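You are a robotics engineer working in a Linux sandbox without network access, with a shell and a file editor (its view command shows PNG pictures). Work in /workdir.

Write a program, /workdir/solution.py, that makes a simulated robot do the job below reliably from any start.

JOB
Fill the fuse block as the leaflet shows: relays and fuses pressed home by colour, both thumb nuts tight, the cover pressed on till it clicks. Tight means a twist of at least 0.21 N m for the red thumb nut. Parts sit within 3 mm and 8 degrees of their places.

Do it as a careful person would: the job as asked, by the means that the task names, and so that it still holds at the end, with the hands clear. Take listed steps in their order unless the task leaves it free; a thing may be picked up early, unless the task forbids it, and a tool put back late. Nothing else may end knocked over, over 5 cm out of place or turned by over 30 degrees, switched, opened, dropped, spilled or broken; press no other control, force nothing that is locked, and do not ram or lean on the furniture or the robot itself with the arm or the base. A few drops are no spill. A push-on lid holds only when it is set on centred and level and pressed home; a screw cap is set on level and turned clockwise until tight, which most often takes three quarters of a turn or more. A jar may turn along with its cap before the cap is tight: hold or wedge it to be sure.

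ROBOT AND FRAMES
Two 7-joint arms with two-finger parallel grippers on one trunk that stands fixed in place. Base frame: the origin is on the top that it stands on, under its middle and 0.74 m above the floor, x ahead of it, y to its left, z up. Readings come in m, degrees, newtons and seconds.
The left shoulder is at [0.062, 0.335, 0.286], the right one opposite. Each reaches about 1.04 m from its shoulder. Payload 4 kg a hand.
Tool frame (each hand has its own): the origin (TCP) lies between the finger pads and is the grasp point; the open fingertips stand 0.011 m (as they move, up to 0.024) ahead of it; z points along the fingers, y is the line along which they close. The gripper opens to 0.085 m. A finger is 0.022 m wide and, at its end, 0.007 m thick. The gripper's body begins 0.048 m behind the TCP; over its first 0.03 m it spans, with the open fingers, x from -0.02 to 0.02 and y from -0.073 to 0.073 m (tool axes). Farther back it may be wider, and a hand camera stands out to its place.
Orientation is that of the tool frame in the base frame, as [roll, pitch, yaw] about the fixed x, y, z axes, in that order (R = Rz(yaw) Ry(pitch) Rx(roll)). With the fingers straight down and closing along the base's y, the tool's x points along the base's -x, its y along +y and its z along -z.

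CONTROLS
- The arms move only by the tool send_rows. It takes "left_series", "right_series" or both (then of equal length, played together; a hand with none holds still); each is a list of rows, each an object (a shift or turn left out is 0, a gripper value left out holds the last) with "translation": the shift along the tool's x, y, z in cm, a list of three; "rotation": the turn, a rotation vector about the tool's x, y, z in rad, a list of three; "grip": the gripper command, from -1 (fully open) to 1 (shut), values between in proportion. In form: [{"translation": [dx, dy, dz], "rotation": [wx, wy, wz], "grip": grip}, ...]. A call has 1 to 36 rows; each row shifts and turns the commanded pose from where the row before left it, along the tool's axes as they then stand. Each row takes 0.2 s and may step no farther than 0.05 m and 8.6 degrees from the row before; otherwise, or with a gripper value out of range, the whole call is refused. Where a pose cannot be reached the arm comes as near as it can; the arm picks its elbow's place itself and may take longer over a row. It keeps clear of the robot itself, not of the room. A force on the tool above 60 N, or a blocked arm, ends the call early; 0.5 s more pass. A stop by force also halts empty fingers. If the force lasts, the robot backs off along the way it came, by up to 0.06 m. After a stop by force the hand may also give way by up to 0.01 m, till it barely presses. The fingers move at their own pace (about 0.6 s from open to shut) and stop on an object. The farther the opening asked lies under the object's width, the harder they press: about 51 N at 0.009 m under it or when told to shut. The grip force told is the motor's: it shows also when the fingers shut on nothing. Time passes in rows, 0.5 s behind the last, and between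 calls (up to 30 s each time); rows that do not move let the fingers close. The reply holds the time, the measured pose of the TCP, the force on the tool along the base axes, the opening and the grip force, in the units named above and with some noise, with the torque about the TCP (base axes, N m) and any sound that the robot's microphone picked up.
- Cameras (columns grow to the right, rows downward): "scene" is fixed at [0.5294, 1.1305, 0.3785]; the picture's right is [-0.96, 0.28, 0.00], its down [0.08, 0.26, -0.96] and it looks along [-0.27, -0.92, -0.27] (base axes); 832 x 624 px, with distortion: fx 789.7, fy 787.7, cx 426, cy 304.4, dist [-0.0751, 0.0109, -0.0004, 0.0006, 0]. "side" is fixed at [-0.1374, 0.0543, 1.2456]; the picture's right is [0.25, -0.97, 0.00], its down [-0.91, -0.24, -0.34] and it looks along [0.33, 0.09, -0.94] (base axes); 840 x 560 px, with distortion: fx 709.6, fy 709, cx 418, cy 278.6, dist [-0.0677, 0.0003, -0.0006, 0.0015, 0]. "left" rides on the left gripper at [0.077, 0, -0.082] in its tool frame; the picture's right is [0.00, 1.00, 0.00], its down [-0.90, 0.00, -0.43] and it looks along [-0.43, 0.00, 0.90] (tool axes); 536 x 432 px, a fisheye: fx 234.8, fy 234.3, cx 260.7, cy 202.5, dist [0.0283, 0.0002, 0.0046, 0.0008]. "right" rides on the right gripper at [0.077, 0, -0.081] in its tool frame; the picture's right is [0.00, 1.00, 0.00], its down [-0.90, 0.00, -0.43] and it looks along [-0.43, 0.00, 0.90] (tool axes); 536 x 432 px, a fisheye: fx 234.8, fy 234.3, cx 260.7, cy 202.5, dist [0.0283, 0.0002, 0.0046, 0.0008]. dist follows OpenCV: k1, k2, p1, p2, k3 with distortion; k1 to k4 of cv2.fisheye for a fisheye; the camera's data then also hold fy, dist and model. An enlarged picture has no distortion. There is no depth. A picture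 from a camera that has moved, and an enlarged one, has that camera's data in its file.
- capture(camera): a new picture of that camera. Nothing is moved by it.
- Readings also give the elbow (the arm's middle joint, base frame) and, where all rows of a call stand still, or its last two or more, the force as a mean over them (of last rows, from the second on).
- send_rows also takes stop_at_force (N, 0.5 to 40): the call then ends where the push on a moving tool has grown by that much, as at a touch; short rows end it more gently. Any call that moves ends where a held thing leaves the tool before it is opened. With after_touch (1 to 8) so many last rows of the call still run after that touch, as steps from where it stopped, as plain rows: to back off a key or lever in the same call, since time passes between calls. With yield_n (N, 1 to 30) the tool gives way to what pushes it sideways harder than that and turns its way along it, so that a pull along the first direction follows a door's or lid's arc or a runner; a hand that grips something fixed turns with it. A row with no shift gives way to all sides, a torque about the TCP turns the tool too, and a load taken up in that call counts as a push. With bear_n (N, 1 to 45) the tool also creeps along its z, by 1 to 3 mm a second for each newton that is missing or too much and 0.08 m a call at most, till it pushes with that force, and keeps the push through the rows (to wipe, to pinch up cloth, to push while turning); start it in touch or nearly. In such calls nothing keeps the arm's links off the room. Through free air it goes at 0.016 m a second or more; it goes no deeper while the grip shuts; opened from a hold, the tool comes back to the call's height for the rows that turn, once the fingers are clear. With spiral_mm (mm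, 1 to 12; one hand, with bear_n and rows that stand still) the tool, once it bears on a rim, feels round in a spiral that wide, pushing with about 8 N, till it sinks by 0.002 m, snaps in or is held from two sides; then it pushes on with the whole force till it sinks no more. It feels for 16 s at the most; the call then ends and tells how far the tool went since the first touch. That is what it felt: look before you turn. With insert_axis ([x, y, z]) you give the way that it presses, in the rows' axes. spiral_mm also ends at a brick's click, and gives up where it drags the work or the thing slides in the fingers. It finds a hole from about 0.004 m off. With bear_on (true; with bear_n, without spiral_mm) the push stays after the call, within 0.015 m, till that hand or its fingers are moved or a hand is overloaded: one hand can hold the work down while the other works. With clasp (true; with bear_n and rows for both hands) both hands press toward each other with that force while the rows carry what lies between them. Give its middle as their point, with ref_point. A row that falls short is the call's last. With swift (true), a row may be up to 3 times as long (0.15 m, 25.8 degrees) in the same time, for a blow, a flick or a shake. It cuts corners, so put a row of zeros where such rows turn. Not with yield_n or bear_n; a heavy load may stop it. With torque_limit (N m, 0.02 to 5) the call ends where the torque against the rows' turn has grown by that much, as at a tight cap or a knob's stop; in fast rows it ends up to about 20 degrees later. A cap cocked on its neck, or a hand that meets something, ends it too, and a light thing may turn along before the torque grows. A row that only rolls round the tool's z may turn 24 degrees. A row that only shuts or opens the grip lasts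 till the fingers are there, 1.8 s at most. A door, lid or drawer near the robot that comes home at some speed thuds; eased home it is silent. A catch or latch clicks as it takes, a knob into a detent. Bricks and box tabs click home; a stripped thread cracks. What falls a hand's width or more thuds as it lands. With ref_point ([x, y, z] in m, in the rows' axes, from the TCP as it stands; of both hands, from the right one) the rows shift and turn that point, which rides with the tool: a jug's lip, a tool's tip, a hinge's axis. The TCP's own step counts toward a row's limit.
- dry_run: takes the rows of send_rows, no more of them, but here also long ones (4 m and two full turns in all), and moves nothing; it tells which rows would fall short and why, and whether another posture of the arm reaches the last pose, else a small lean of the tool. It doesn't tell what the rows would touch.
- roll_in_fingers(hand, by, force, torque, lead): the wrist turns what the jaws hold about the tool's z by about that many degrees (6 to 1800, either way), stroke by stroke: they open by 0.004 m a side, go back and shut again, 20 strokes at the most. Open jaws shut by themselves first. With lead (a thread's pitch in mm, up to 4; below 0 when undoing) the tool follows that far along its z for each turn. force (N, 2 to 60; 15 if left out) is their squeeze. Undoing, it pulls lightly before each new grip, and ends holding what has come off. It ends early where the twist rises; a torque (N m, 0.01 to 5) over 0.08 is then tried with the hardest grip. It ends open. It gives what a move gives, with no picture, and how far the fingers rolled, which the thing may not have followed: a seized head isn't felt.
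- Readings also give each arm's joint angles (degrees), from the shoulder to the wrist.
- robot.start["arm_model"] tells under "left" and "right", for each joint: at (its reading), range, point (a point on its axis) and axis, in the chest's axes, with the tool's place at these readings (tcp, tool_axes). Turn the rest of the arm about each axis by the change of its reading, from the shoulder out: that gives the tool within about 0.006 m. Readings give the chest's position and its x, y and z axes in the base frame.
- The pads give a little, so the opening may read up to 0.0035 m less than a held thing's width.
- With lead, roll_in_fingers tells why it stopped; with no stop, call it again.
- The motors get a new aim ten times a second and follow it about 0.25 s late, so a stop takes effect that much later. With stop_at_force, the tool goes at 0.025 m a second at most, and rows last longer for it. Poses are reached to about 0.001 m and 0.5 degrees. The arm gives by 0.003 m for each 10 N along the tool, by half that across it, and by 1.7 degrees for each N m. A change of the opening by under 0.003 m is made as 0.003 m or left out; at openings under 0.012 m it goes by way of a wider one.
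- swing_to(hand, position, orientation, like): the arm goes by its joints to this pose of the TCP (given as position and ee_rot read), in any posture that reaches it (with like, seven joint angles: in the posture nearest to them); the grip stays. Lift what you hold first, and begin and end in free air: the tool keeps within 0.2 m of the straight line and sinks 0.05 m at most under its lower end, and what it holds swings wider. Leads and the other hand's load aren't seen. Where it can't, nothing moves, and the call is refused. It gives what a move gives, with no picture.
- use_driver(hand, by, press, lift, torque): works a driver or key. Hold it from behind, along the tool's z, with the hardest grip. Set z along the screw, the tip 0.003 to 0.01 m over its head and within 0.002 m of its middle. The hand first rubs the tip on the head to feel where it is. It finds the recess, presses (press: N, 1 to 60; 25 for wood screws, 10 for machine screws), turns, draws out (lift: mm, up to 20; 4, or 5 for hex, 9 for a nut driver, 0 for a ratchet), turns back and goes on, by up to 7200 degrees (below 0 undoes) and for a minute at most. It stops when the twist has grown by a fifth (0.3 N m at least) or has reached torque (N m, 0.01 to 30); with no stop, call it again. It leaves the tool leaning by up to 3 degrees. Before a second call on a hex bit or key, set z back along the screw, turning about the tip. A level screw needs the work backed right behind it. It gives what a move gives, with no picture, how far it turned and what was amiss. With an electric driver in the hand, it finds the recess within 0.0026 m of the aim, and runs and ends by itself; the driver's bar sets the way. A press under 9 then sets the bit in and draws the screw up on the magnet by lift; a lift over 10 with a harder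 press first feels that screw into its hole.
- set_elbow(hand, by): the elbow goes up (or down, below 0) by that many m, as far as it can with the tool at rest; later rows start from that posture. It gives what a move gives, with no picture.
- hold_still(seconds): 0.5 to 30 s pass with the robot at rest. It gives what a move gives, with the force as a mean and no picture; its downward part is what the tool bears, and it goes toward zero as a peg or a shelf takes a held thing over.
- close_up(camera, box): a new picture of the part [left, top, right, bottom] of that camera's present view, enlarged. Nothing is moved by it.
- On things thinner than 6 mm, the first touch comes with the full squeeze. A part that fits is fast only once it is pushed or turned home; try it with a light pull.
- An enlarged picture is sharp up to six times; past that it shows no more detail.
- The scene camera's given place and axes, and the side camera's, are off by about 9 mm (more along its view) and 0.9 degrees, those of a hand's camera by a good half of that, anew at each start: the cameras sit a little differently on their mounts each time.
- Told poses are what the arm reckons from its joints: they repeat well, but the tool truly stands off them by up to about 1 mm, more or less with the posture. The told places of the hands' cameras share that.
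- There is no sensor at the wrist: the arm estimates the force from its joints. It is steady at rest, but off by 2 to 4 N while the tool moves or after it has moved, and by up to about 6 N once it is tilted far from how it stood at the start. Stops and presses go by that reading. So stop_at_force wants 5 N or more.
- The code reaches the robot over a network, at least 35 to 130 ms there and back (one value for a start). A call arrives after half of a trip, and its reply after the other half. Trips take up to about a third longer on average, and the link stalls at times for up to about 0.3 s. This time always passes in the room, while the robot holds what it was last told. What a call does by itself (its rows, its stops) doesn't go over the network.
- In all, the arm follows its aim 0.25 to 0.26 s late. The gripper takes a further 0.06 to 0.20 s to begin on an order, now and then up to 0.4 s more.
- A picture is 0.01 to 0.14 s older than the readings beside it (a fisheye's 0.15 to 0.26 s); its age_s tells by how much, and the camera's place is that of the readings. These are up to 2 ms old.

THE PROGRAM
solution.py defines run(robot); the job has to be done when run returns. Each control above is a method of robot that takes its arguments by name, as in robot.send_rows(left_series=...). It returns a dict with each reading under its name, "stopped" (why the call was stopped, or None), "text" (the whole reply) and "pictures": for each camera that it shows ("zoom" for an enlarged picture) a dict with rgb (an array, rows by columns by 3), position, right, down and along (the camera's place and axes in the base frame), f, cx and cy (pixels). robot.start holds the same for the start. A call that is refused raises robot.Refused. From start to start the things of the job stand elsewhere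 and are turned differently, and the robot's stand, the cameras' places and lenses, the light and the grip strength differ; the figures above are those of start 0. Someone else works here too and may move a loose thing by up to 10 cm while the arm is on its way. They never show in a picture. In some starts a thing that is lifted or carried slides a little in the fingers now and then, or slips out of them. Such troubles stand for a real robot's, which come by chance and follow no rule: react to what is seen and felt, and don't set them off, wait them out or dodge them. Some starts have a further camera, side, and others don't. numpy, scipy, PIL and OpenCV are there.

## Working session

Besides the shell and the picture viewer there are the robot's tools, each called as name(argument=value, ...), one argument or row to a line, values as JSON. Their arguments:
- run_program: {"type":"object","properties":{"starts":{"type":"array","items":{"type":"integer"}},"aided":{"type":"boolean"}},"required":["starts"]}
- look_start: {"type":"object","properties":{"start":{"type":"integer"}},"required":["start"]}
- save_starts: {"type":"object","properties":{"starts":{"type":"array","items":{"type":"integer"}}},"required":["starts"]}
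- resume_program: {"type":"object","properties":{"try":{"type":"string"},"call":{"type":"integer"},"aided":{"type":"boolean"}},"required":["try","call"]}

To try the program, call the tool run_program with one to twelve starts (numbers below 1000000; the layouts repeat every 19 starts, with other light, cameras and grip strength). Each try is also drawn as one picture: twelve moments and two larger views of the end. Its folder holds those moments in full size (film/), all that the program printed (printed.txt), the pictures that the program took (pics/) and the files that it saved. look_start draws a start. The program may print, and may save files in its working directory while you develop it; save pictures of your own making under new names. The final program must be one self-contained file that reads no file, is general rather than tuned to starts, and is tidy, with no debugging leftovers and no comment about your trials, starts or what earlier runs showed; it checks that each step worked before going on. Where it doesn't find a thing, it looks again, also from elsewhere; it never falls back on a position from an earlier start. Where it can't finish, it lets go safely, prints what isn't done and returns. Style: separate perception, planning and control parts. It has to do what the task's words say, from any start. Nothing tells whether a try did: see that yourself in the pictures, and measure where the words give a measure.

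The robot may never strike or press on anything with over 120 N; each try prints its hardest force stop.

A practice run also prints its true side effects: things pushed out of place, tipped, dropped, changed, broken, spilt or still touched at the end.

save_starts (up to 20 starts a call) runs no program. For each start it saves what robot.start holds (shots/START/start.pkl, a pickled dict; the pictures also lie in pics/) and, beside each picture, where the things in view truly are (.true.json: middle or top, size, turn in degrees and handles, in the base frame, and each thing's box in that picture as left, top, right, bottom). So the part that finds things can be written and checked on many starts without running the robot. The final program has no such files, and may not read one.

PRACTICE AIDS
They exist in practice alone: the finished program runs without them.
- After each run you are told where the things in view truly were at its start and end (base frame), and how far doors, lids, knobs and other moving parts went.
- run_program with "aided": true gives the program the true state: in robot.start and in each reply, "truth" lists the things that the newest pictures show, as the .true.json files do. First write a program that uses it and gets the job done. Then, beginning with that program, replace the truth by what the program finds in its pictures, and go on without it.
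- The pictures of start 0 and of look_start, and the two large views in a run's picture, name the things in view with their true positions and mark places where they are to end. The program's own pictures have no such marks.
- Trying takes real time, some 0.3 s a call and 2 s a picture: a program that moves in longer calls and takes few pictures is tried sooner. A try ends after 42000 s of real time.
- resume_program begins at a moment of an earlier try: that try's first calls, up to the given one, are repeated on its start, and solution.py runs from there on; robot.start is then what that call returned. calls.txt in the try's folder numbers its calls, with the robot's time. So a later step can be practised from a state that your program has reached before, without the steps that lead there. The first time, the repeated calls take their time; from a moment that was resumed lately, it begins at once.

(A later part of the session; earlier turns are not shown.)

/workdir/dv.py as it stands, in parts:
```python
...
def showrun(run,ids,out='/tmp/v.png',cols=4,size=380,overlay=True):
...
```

run_program(
  starts=[39,51],
  aided=true,
)

```text
start 39: the program ran to its end; ended at 1285 s after 597 calls; force stops 1, the hardest at 60 N; side effects: fb blade3 is still touched; picture: runs/022_start39/film.png
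truly, at the start (base frame, m): main fuse middle [0.352, -0.202, 0.028], turned -89.0 degrees; black plug-in relay middle [0.4, -0.118, 0.025], turned -89.0 degrees; grey plug-in relay middle [0.398, -0.022, 0.025], turned -89.0 degrees; green plug-in relay middle [0.401, -0.165, 0.025], turned -89.0 degrees; black plug-in relay middle [0.402, -0.213, 0.025], turned -89.0 degrees; grey plug-in relay middle [0.399, -0.07, 0.025], turned -89.0 degrees; orange maxi fuse middle [0.342, -0.103, 0.023], turned -89.0 degrees; blue maxi fuse middle [0.34, -0.019, 0.023], turned -89.0 degrees; green maxi fuse middle [0.343, -0.144, 0.023], turned -89.0 degrees; red maxi fuse middle [0.341, -0.061, 0.023], turned -89.0 degrees; red blade fuse middle [0.112, -0.057, 0.002], turned -159.0 degrees; blue blade fuse middle [0.189, 0.123, 0.002], turned 91.0 degrees; beige blade fuse middle [0.083, -0.129, 0.002], turned 154.0 degrees; yellow blade fuse middle [0.138, 0.133, 0.002], turned -146.0 degrees; blue blade fuse middle [0.286, -0.131, 0.021], turned -89.0 degrees; green blade fuse middle [0.354, 0.097, 0.002], turned -8.0 degrees
truly, at the end (base frame, m): main fuse middle [0.277, 0.159, 0.045], turned -90.0 degrees; black plug-in relay middle [0.359, 0.336, 0.055], turned -90.0 degrees; grey plug-in relay middle [0.359, 0.288, 0.056], turned -90.0 degrees; green plug-in relay middle [0.359, 0.24, 0.056], turned -90.0 degrees; black plug-in relay middle [0.359, 0.192, 0.055], turned -90.0 degrees; grey plug-in relay middle [0.359, 0.144, 0.056], turned -90.0 degrees; orange maxi fuse middle [0.3, 0.343, 0.054], turned 90.0 degrees; blue maxi fuse middle [0.3, 0.304, 0.054], turned -90.0 degrees; green maxi fuse middle [0.3, 0.265, 0.054], turned -90.0 degrees; red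 maxi fuse middle [0.3, 0.226, 0.054], turned -90.0 degrees; red blade fuse middle [0.446, 0.048, 0.009], turned 104.0 degrees; blue blade fuse middle [0.189, 0.123, 0.002], turned 91.0 degrees; beige blade fuse middle [0.42, -0.001, 0.131], turned 0.0 degrees; yellow blade fuse middle [0.138, 0.133, 0.002], turned -146.0 degrees; blue blade fuse middle [0.263, 0.323, 0.046], turned -90.0 degrees; green blade fuse middle [0.354, 0.097, 0.002], turned -8.0 degrees
red blade fuse (10 A): the right arm was stopped: stopped (right hand): the held thing left the tool; the commanded pose is now the measured one
red blade fuse (10 A): the left hand did not get hold of the red blade fuse
red blade fuse (10 A): the left hand did not get hold of the red blade fuse
red blade fuse (10 A): the left hand did not get hold of the red blade fuse
red blade fuse (10 A): the left hand did not get hold of the red blade fuse
red blade fuse (10 A): the left hand did not get hold of the red blade fuse
red blade fuse (10 A): the left hand did not get hold of the red blade fuse
red blade fuse (10 A): the left hand did not get hold of the red blade fuse
beige blade fuse (5 A): the right hand did not get hold of the beige blade fuse
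ABORT too many setbacks

start 51: the program ran to its end; ended at 2090 s after 1025 calls; force stops 0; side effects: none; picture: runs/022_start51/film.png
truly, at the start (base frame, m): main fuse middle [0.333, -0.456, 0.028], turned -90.0 degrees; black plug-in relay middle [0.383, -0.372, 0.025], turned -90.0 degrees; grey plug-in relay middle [0.442, -0.263, 0.014], turned 61.0 degrees; green plug-in relay middle [0.383, -0.42, 0.025], turned -90.0 degrees; black plug-in relay middle [0.469, -0.547, 0.014], turned 25.0 degrees; grey plug-in relay middle [0.383, -0.324, 0.025], turned -90.0 degrees; orange maxi fuse middle [0.325, -0.356, 0.023], turned -90.0 degrees; blue maxi fuse middle [0.325, -0.272, 0.023], turned -90.0 degrees; green maxi fuse middle [0.325, -0.398, 0.023], turned -90.0 degrees; red maxi fuse middle [0.325, -0.314, 0.023], turned -90.0 degrees; red blade fuse middle [0.135, -0.297, 0.002], turned -164.0 degrees; blue blade fuse middle [0.165, -0.185, 0.002], turned 44.0 degrees; beige blade fuse middle [0.269, -0.413, 0.021], turned -90.0 degrees; yellow blade fuse middle [0.219, -0.269, 0.002], turned 60.0 degrees; blue blade fuse middle [0.19, -0.409, 0.002], turned 112.0 degrees; green blade fuse middle [0.129, -0.246, 0.002], turned 28.0 degrees
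truly, at the end (base frame, m): main fuse middle [0.278, -0.142, 0.045], turned -90.0 degrees; black plug-in relay middle [0.359, 0.036, 0.055], turned -90.0 degrees; grey plug-in relay middle [0.359, -0.156, 0.055], turned -90.0 degrees; green plug-in relay middle [0.359, -0.06, 0.055], turned -90.0 degrees; black plug-in relay middle [0.359, -0.108, 0.055], turned -90.0 degrees; grey plug-in relay middle [0.359, -0.012, 0.055], turned -90.0 degrees; orange maxi fuse middle [0.3, 0.043, 0.055], turned -90.0 degrees; blue maxi fuse middle [0.3, 0.004, 0.054], turned -90.0 degrees; green maxi fuse middle [0.3, -0.035, 0.054], turned 90.0 degrees; red maxi fuse middle [0.3, -0.074, 0.054], turned -90.0 degrees; red blade fuse middle [0.263, 0.049, 0.046], turned 90.0 degrees; blue blade fuse middle [0.263, 0.023, 0.046], turned 90.0 degrees; beige blade fuse middle [0.263, -0.003, 0.047], turned -90.0 degrees; yellow blade fuse middle [0.263, -0.029, 0.046], turned 90.0 degrees; blue blade fuse middle [0.263, -0.055, 0.046], turned 90.0 degrees; green blade fuse middle [0.263, -0.081, 0.046], turned 90.0 degrees
red thumb nut (outer stud): the red thumb nut is no longer where it was
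red blade fuse (10 A): the left hand did not get hold of the red blade fuse
red blade fuse (10 A): the left hand did not get hold of the red blade fuse
red blade fuse (10 A): the left hand did not get hold of the red blade fuse
green blade fuse (30 A): the left hand did not get hold of the green blade fuse
black cover (top): the black cover is not home
black cover (top): the black cover is not home
black cover (top): the black cover is not home
black cover (top): the black cover is not home
ABORT too many setbacks
```

```bash
cd /workdir && ./lg 022_start39 170 "snapshot|   press|held err" | sed -n '/blade fuse (10 A)/,$p' | head -90
```

```text
#370 t920 v74 pick_for == red blade fuse (10 A): left move at [ 0.111 -0.054  0.003] q0.83 up 0.00 lean 15 gripcost 2.5 
#382 t942 v76 shut left w 18.4 for 19.2
#383 t944 v76 resting_place [0.21  0.04  0.003] 
#390 t957 v77 pick_for == red blade fuse (10 A): left pass at [0.21  0.04  0.003] q0.97 up 0.02 lean 0 gripcost 1.4 
#399 t969 v79 shut left w 18.4 for 18.2
#406 t988 v81 measure_load left 2 moved [-0.1 -0.   0. ] ang 3.3 q 0.88
#409 t990 v83 measure_load left 2 moved [ 0.3 -0.  -0.4] ang 0.2 q 0.89
#412 t993 v83 shut right w 5.2 for 5.1
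#417 t1006 v83     swing_to right F [-1.5, 2.3, -0.9] w 0.0 heard: thud stopped (right hand): the held thing left the tool; the commanded pose is now the measured one
#417 t1006 v83 PRINT red blade fuse (10 A): the right arm was stopped: stopped (right hand): the held thing left the tool; the commanded pose is now the measured one
#423 t1013 v85 pick_for == red blade fuse (10 A): left pass at [0.414 0.101 0.006] q0.87 up -1.00 lean 0 gripcost 1.0 
#435 t1033 v87 shut left w 1.2 for 4.2
#437 t1037 v87 PRINT red blade fuse (10 A): the left hand did not get hold of the red blade fuse
#443 t1043 v89 pick_for == red blade fuse (10 A): left pass at [0.414 0.1   0.006] q0.85 up -1.00 lean 0 gripcost 1.0 
#452 t1061 v91 shut left w 1.2 for 4.2
#454 t1065 v91 PRINT red blade fuse (10 A): the left hand did not get hold of the red blade fuse
#460 t1071 v93 pick_for == red blade fuse (10 A): left pass at [0.414 0.1   0.006] q0.91 up -1.00 lean 0 gripcost 2.5 
#469 t1084 v95     send_rows left F [0.5, 1.3, -1.2] w 0.0 stopped in row 1 (left hand): the force on the tool passed its limit at 60 N (the readings are from after the s
#469 t1084 v95 shut left w 0.0 for 18.2
#471 t1087 v95 PRINT red blade fuse (10 A): the left hand did not get hold of the red blade fuse
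#477 t1093 v97 pick_for == red blade fuse (10 A): left pass at [0.446 0.046 0.006] q0.87 up -1.00 lean 0 gripcost 1.0 
#486 t1111 v99 shut left w 14.4 for 18.2
#488 t1114 v99 PRINT red blade fuse (10 A): the left hand did not get hold of the red blade fuse
#494 t1120 v101 pick_for == red blade fuse (10 A): left pass at [0.445 0.047 0.006] q0.86 up -1.00 lean 0 gripcost 1.0 
#503 t1133 v103 shut left w 1.2 for 4.2
#505 t1136 v103 PRINT red blade fuse (10 A): the left hand did not get hold of the red blade fuse
#511 t1142 v105 pick_for == red blade fuse (10 A): left pass at [0.446 0.047 0.006] q0.90 up -1.00 lean 0 gripcost 1.8 
#520 t1160 v107 shut left w 1.2 for 4.2
#522 t1163 v107 PRINT red blade fuse (10 A): the left hand did not get hold of the red blade fuse
#528 t1169 v109 pick_for == red blade fuse (10 A): left pass at [0.446 0.048 0.006] q0.90 up -1.00 lean 0 gripcost 2.5 
#537 t1187 v111 shut left w 1.2 for 4.2
#539 t1190 v111 PRINT red blade fuse (10 A): the left hand did not get hold of the red blade fuse
#539 t1190 v111 pick_for == blue blade fuse (15 A): right fit at [ 0.286 -0.131  0.024] q0.85 up 1.00 lean 0 gripcost 0.0 
#549 t1203 v113 shut right w 5.2 for 5.1
#555 t1218 v114 measure_load right 1 moved [-0.1 -0.4  0. ] ang 0.7 q 0.78
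#555 t1218 v114 line_up 15 A right lean 0 block [-0.1  0.  -0. ]
#561 t1225 v114 felt (0, 0) sunk 1.7 [-0.2 -0.3  4.9]
#566 t1232 v114     send_rows right F [1.6, 2.1, 35.9] w 0.0052 heard: snap
#570 t1236 v115 look_at blue blade fuse off [0.1 0.  0.2] ang 0.7 q 0.92
#570 t1236 v115 pick_for == beige blade fuse (5 A): left pass at [ 0.082 -0.126  0.003] q0.75 up 0.00 lean 0 gripcost 1.4 
#582 t1261 v117 shut left w 18.4 for 18.2
#589 t1276 v119 measure_load left 2 moved [-0.  -0.  -0.1] ang 3.2 q 0.89
#592 t1278 v121 measure_load left 2 moved [ 0.2  0.  -0.2] ang 0.2 q 0.88
#595 t1282 v121 shut right w 0.0 for 5.1
#597 t1285 v121 PRINT beige blade fuse (5 A): the right hand did not get hold of the beige blade fuse
#597 t1285 v121 ABORT too many setbacks
#597 t1285 v121 END real 1230 cpu 60
```

```bash
cd /workdir && for r in 39 51; do ./lg 022_start$r 170 | grep -E -B1 "heard: snap" | grep -v "^--" | sed 's/send_rows//' | cut -d' ' -f4- | paste - - | cut -c1-130; echo; done; ./lg 022_start51 170 "snapshot" | sed -n '/== black cover/,$p' | head -50
```

```text
   press 27 [-0.3 -0.1 -5. ] [0.2, 2.0, 24.2]	     left F [1.3, 0.3, 26.5] w 0.0281 heard: snap
   press 27 [-0.2  0.2 -4. ] [-0.6, 2.7, 26.5]	     left F [0.5, 2.8, 27.6] w 0.0281 heard: snap
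   press 20 [ 0.2  0.3 -0.9] [0.9, -1.9, 19.5]	     left F [3.2, -0.6, 17.2] w 0.0281 heard: snap
   press 33 [-0.1  0.2 -3.4] [1.2, 2.5, 36.8]	     left F [0.7, 1.5, 33.6] w 0.0281 heard: snap
   press 27 [ 0.   0.4 -5.2] [1.2, 1.6, 25.0]	     left F [1.3, 2.8, 33.7] w 0.0281 heard: snap
   press 12 [ 0.2  0.  -2.2] [0.4, -0.1, 12.1]	     right F [1.9, 3.1, 15.6] w 0.0088 heard: snap
   press 12 [ 0.2 -0.1 -1.3] [0.2, -0.1, 11.4]	     right F [0.9, 0.8, 16.2] w 0.0088 heard: snap
   press 20 [-0.4 -0.4 -3.8] [0.3, 1.0, 18.2]	     right F [1.0, 1.5, 20.4] w 0.0088 heard: snap
   press 12 [-0.1 -0.3 -1. ] [-1.0, -0.7, 12.2]	     right F [-0.2, 2.0, 14.8] w 0.0088 heard: snap
   press 33 [ 0.   0.2 -2. ] [0.8, -0.8, 34.2]	     right F [1.6, 2.1, 35.9] w 0.0052 heard: snap

   press 20 [ 0.1 -0.5 -1.6] [-0.3, -1.0, 16.6]	     right F [0.2, -1.3, 20.2] w 0.028 heard: snap
   press 27 [-0.1  0.  -3.5] [1.5, -0.6, 19.5]	     right F [0.4, -1.2, 28.8] w 0.028 heard: snap
   press 27 [-0.1 -0.2 -4.4] [-0.2, -2.1, 21.6]	     right F [0.3, -2.3, 29.5] w 0.028 heard: snap
   press 20 [-0.4  0.4 -2.1] [0.7, 0.2, 19.9]	     left F [2.3, -1.6, 23.4] w 0.028 heard: snap
   press 27 [-0.1  0.3 -5.5] [1.1, -0.6, 24.3]	     left F [-0.1, 1.2, 33.9] w 0.028 heard: snap
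   press 12 [ 0.1  0.7 -0.7] [-0.4, -0.2, 13.2]	     left F [2.5, -0.6, 13.4] w 0.0088 heard: snap
   press 20 [ 0.1  0.3 -4.6] [1.9, -0.3, 15.8]	     left F [0.6, 1.1, 25.2] w 0.0088 heard: snap
   press 20 [ 0.1  0.  -1.8] [1.2, -0.6, 19.2]	     right F [1.5, 1.0, 18.3] w 0.0088 heard: snap
   press 12 [ 0.1 -0.3 -1.5] [1.1, -0.5, 12.1]	     left F [2.5, 0.2, 15.2] w 0.0088 heard: snap
   press 33 [ 0.1 -0.5 -1.6] [-1.2, -1.2, 34.2]	     right F [-0.1, 0.0, 33.5] w 0.0051 heard: snap
   press 27 [ 0.1  0.  -2.8] [1.6, -1.1, 22.1]	     right F [0.8, -1.4, 31.7] w 0.0051 heard: snap
   press 20 [-0.1  0.1 -0.1] [1.0, 0.5, 22.7]	     left F [1.6, -0.3, 22.7] w 0.0051 heard: snap
   press 27 [-0.1 -0.6 -2.5] [0.0, 1.5, 23.7]	     right F [0.5, 0.4, 31.9] w 0.0051 heard: snap
   press 27 [ 0.3  0.2 -2.3] [1.3, -0.9, 25.0]	     right F [2.3, -1.4, 31.5] w 0.0051 heard: snap
   press 20 [ 0.   0.1 -0.6] [1.2, -0.2, 19.8]	     right F [2.0, 1.8, 19.7] w 0.0051 heard: snap
   press 20 [-0.2  0.  -0.1] [0.8, -2.3, 20.4]	     right F [0.8, -3.1, 26.3] w 0.0141 heard: snap
   press 20 [-0.1  0.  -0.1] [0.3, -1.2, 19.4]	     right F [-1.5, 1.0, 27.4] w 0.0141 heard: snap
   press 20 [-0.1  0.  -0.1] [2.3, -1.1, 20.0]	     right F [2.7, -1.6, 27.0] w 0.0141 heard: snap
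   press 20 [ 0.  -0.1 -0.1] [0.1, -0.3, 17.8]	     right F [-0.5, -0.1, 25.7] w 0.0141 heard: snap

#862 t1862 v163 pick_for == black cover (top): right fit at [0.177 0.148 0.065] q0.91 up 1.00 lean 1 gripcost 0.0 
#871 t1876 v165 shut right w 14.1 for 13.0
#877 t1889 v166 measure_load right 1 moved [ 0.  -0.2 -0.5] ang 0.1 q 0.82
#877 t1889 v166 line_up top right lean 0 block None
#879 t1893 v166     send_rows right bear_n=10 F [0.3, -4.3, 5.9] w 0.0141
#880 t1894 v166 lowered [-0.2 -0.2  5.6]
#881 t1896 v166    press 12 [-0.2 -0.1  0. ] [1.8, -1.9, 11.7]
#882 t1897 v166    press 20 [-0.2  0.  -0.1] [0.8, -2.3, 20.4]
#883 t1898 v166     send_rows right F [0.8, -3.1, 26.3] w 0.0141 heard: snap
#883 t1898 v166    press 27 [-0.4 -0.4 -1.1] [0.8, -3.1, 26.3]
#887 t1902 v167 look_at black cover off [-0.8 -0.6  3.8] ang 0.4 q 0.90
#892 t1909 v167    press 5 [ 0.1 -0.2  0.5] [0.9, 0.0, 7.3]
#893 t1910 v167    press 12 [ 0.2 -0.2  0.5] [2.0, -0.7, 13.4]
#894 t1911 v167    press 20 [ 0.1 -0.2  0.4] [0.7, -0.5, 22.2]
#895 t1912 v167    press 27 [ 0.1 -0.1  0.4] [1.3, -1.5, 30.6]
#896 t1914 v167    press 33 [ 0.1 -0.2  0.4] [0.5, -1.1, 36.9]
#897 t1915 v167    press 39 [-0.  -0.1  0.3] [1.5, -2.0, 42.9]
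#898 t1916 v167    press 45 [ 0.1 -0.2  0.3] [0.7, -1.1, 49.4]
#899 t1917 v167    press 51 [-0.  -0.2  0.3] [1.6, -1.4, 55.5]
#904 t1922 v168 look_at black cover off [-0.8 -0.6  3.8] ang 0.5 q 0.89
#904 t1922 v168 PRINT black cover (top): the black cover is not home
#904 t1922 v168 pick_for == black cover (top): right fit at [ 0.313 -0.061  0.092] q0.84 up 1.00 lean 1 gripcost 0.0 
#913 t1933 v170 shut right w 14.1 for 13.0
#914 t1936 v170     send_rows right F [0.1, 0.0, -1.9] w 0.0141 heard: pop
#917 t1947 v171 measure_load right 1 moved [-0.2 -0.1 -0.4] ang 0.2 q 0.83
#917 t1947 v171 line_up top right lean 0 block None
#919 t1951 v171     send_rows right bear_n=10 F [-0.6, 0.0, 8.1] w 0.0141
#920 t1952 v171 lowered [0.3 0.9 5.6]
#921 t1954 v171    press 12 [-0.2  0.   0. ] [1.1, -0.6, 11.1]
#922 t1955 v171    press 20 [-0.1  0.  -0.1] [0.3, -1.2, 19.4]
#923 t1956 v171     send_rows right F [-1.5, 1.0, 27.4] w 0.0141 heard: snap
#923 t1956 v171    press 27 [-0.3  0.5 -1. ] [-1.5, 1.0, 27.4]
#927 t1960 v172 look_at black cover off [-0.6  0.4  3.6] ang 0.3 q 0.90
#932 t1967 v172    press 5 [ 0.3 -0.3  0.8] [2.1, 1.5, 5.5]
#933 t1968 v172    press 12 [ 0.2 -0.2  0.7] [0.8, 1.2, 14.1]
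#934 t1969 v172    press 20 [ 0.3 -0.2  0.7] [1.4, 0.2, 22.4]
#935 t1971 v172    press 27 [ 0.2 -0.2  0.7] [0.8, 0.5, 28.7]
#936 t1972 v172    press 33 [ 0.2 -0.2  0.7] [1.9, -0.2, 34.9]
#937 t1973 v172    press 39 [ 0.2 -0.2  0.6] [1.0, -0.3, 43.5]
#938 t1974 v172    press 45 [ 0.3 -0.2  0.6] [1.9, -1.0, 49.9]
#939 t1976 v172    press 51 [ 0.2 -0.2  0.6] [1.2, -0.5, 56.1]
#944 t1981 v173 look_at black cover off [-0.1  0.2  3.6] ang 0.2 q 0.90
#944 t1981 v173 PRINT black cover (top): the black cover is not home
#944 t1981 v173 pick_for == black cover (top): right fit at [ 0.313 -0.061  0.091] q0.88 up 1.00 lean 0 gripcost 0.0 
#953 t1991 v175 shut right w 14.1 for 13.0
#954 t1994 v175     send_rows right F [1.9, -1.2, -2.5] w 0.0141 heard: pop
#957 t1996 v176 measure_load right 1 moved [-0.6 -0.1 -0.4] ang 0.2 q 0.84
#957 t1996 v176 line_up top right lean 0 block None
#959 t2000 v176     send_rows right bear_n=10 F [2.0, -0.5, 7.5] w 0.0141
#960 t2001 v176 lowered [-0.1  0.9  5.8]
```

```bash
cd /workdir && ./py - <<'E'
from dv import *
showrun('022_start39',[78,79,80,81,82,84,86,94,117,118,119,120],out='/tmp/a.png',cols=4,size=330,overlay='after')
showrun('022_start51',[164,165,166],out='/tmp/b.png',cols=3,size=420)
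E
./lg 022_start39 170 | sed -n '/#399/,/#418/p;/#582/,/#597/p'; sed -n 405,420p runs/022_start39/calls.txt | cut -c1-200
```

```text
#399 t969 v79 shut left w 18.4 for 18.2
#406 t988 v81 measure_load left 2 moved [-0.1 -0.   0. ] ang 3.3 q 0.88
#406 t988 v81       held err [-1.4  0.3  0.3] tilt 44/42
#409 t990 v83 measure_load left 2 moved [ 0.3 -0.  -0.4] ang 0.2 q 0.89
#409 t990 v83       held err [-1.   0.3 -0.2] tilt 44/42
#412 t993 v83 shut right w 5.2 for 5.1
#417 t1006 v83     swing_to right F [-1.5, 2.3, -0.9] w 0.0 heard: thud stopped (right hand): the held thing left the tool; the commanded pose is now the measured one
#417 t1006 v83 PRINT red blade fuse (10 A): the right arm was stopped: stopped (right hand): the held thing left the tool; the commanded pose is now the measured one
#423 t1013 v85 pick_for == red blade fuse (10 A): left pass at [0.414 0.101 0.006] q0.87 up -1.00 lean 0 gripcost 1.0 
#435 t1033 v87 shut left w 1.2 for 4.2
#437 t1037 v87 PRINT red blade fuse (10 A): the left hand did not get hold of the red blade fuse
#443 t1043 v89 pick_for == red blade fuse (10 A): left pass at [0.414 0.1   0.006] q0.85 up -1.00 lean 0 gripcost 1.0 
#452 t1061 v91 shut left w 1.2 for 4.2
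#454 t1065 v91 PRINT red blade fuse (10 A): the left hand did not get hold of the red blade fuse
#460 t1071 v93 pick_for == red blade fuse (10 A): left pass at [0.414 0.1   0.006] q0.91 up -1.00 lean 0 gripcost 2.5 
#469 t1084 v95     send_rows left F [0.5, 1.3, -1.2] w 0.0 stopped in row 1 (left hand): the force on the tool passed its limit at 60 N (the readings are from after the s
#469 t1084 v95 shut left w 0.0 for 18.2
#471 t1087 v95 PRINT red blade fuse (10 A): the left hand did not get hold of the red blade fuse
#477 t1093 v97 pick_for == red blade fuse (10 A): left pass at [0.446 0.046 0.006] q0.87 up -1.00 lean 0 gripcost 1.0 
#486 t1111 v99 shut left w 14.4 for 18.2
#488 t1114 v99 PRINT red blade fuse (10 A): the left hand did not get hold of the red blade fuse
#494 t1120 v101 pick_for == red blade fuse (10 A): left pass at [0.445 0.047 0.006] q0.86 up -1.00 lean 0 gripcost 1.0 
#503 t1133 v103 shut left w 1.2 for 4.2
#505 t1136 v103 PRINT red blade fuse (10 A): the left hand did not get hold of the red blade fuse
#511 t1142 v105 pick_for == red blade fuse (10 A): left pass at [0.446 0.047 0.006] q0.90 up -1.00 lean 0 gripcost 1.8 
#520 t1160 v107 shut left w 1.2 for 4.2
#522 t1163 v107 PRINT red blade fuse (10 A): the left hand did not get hold of the red blade fuse
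#528 t1169 v109 pick_for == red blade fuse (10 A): left pass at [0.446 0.048 0.006] q0.90 up -1.00 lean 0 gripcost 2.5 
#537 t1187 v111 shut left w 1.2 for 4.2
#539 t1190 v111 PRINT red blade fuse (10 A): the left hand did not get hold of the red blade fuse
#539 t1190 v111 pick_for == blue blade fuse (15 A): right fit at [ 0.286 -0.131  0.024] q0.85 up 1.00 lean 0 gripcost 0.0 
#549 t1203 v113 shut right w 5.2 for 5.1
#555 t1218 v114 measure_load right 1 moved [-0.1 -0.4  0. ] ang 0.7 q 0.78
#555 t1218 v114       held err [-0.  -1.1  0.1] tilt 1/1
#555 t1218 v114 line_up 15 A right lean 0 block [-0.1  0.  -0. ]
#558 t1221 v114    press 4 [-0.4 -0.3 -0.3] [0.2, -0.2, 5.9]
#559 t1223 v114    press 12 [-0.6 -0.3 -1.5] [0.4, 0.2, 13.2]
#560 t1224 v114    press 20 [-0.3 -0.2 -2. ] [-0.2, -0.8, 21.8]
#561 t1225 v114 felt (0, 0) sunk 1.7 [-0.2 -0.3  4.9]
#562 t1227 v114    press 12 [0.1 0.1 0. ] [0.9, -0.5, 13.8]
#563 t1228 v114    press 20 [ 0.  -0.2 -0.1] [1.0, -1.3, 22.4]
#564 t1229 v114    press 27 [ 0.1  0.  -1.9] [0.8, 0.2, 26.7]
#565 t1231 v114    press 33 [ 0.   0.2 -2. ] [0.8, -0.8, 34.2]
#566 t1232 v114     send_rows right F [1.6, 2.1, 35.9] w 0.0052 heard: snap
#566 t1232 v114    press 39 [ 0.3 -0.3 -5.8] [1.6, 2.1, 35.9]
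#570 t1236 v115 look_at blue blade fuse off [0.1 0.  0.2] ang 0.7 q 0.92
#570 t1236 v115 pick_for == beige blade fuse (5 A): left pass at [ 0.082 -0.126  0.003] q0.75 up 0.00 lean 0 gripcost 1.4 
#582 t1261 v117 shut left w 18.4 for 18.2
#582 t1261 v117 shut left w 18.4 for 18.2
#589 t1276 v119 measure_load left 2 moved [-0.  -0.  -0.1] ang 3.2 q 0.89
#589 t1276 v119 measure_load left 2 moved [-0.  -0.  -0.1] ang 3.2 q 0.89
#589 t1276 v119       held err [-1.6 -0.3  0.3] tilt 44/42
#589 t1276 v119       held err [-1.6 -0.3  0.3] tilt 44/42
#592 t1278 v121 measure_load left 2 moved [ 0.2  0.  -0.2] ang 0.2 q 0.88
#592 t1278 v121 measure_load left 2 moved [ 0.2  0.  -0.2] ang 0.2 q 0.88
#592 t1278 v121       held err [-1.5 -0.3  0.1] tilt 44/42
#592 t1278 v121       held err [-1.5 -0.3  0.1] tilt 44/42
#595 t1282 v121 shut right w 0.0 for 5.1
#595 t1282 v121 shut right w 0.0 for 5.1
#597 t1285 v121 PRINT beige blade fuse (5 A): the right hand did not get hold of the beige blade fuse
#597 t1285 v121 PRINT beige blade fuse (5 A): the right hand did not get hold of the beige blade fuse
#597 t1285 v121 ABORT too many setbacks
#597 t1285 v121 END real 1230 cpu 60
405 987.7 s close_up
406 987.8 s close_up
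407 989.5 s send_rows
408 989.6 s close_up
409 989.6 s close_up
410 991.0 s send_rows
411 992.3 s send_rows
412 993.3 s send_rows
413 994.4 s send_rows
414 996.6 s send_rows
415 998.7 s send_rows
416 1003.1 s swing_to
417 1006.0 s swing_to
418 1008.7 s swing_to
419 1009.7 s send_rows
420 1009.8 s close_up
```

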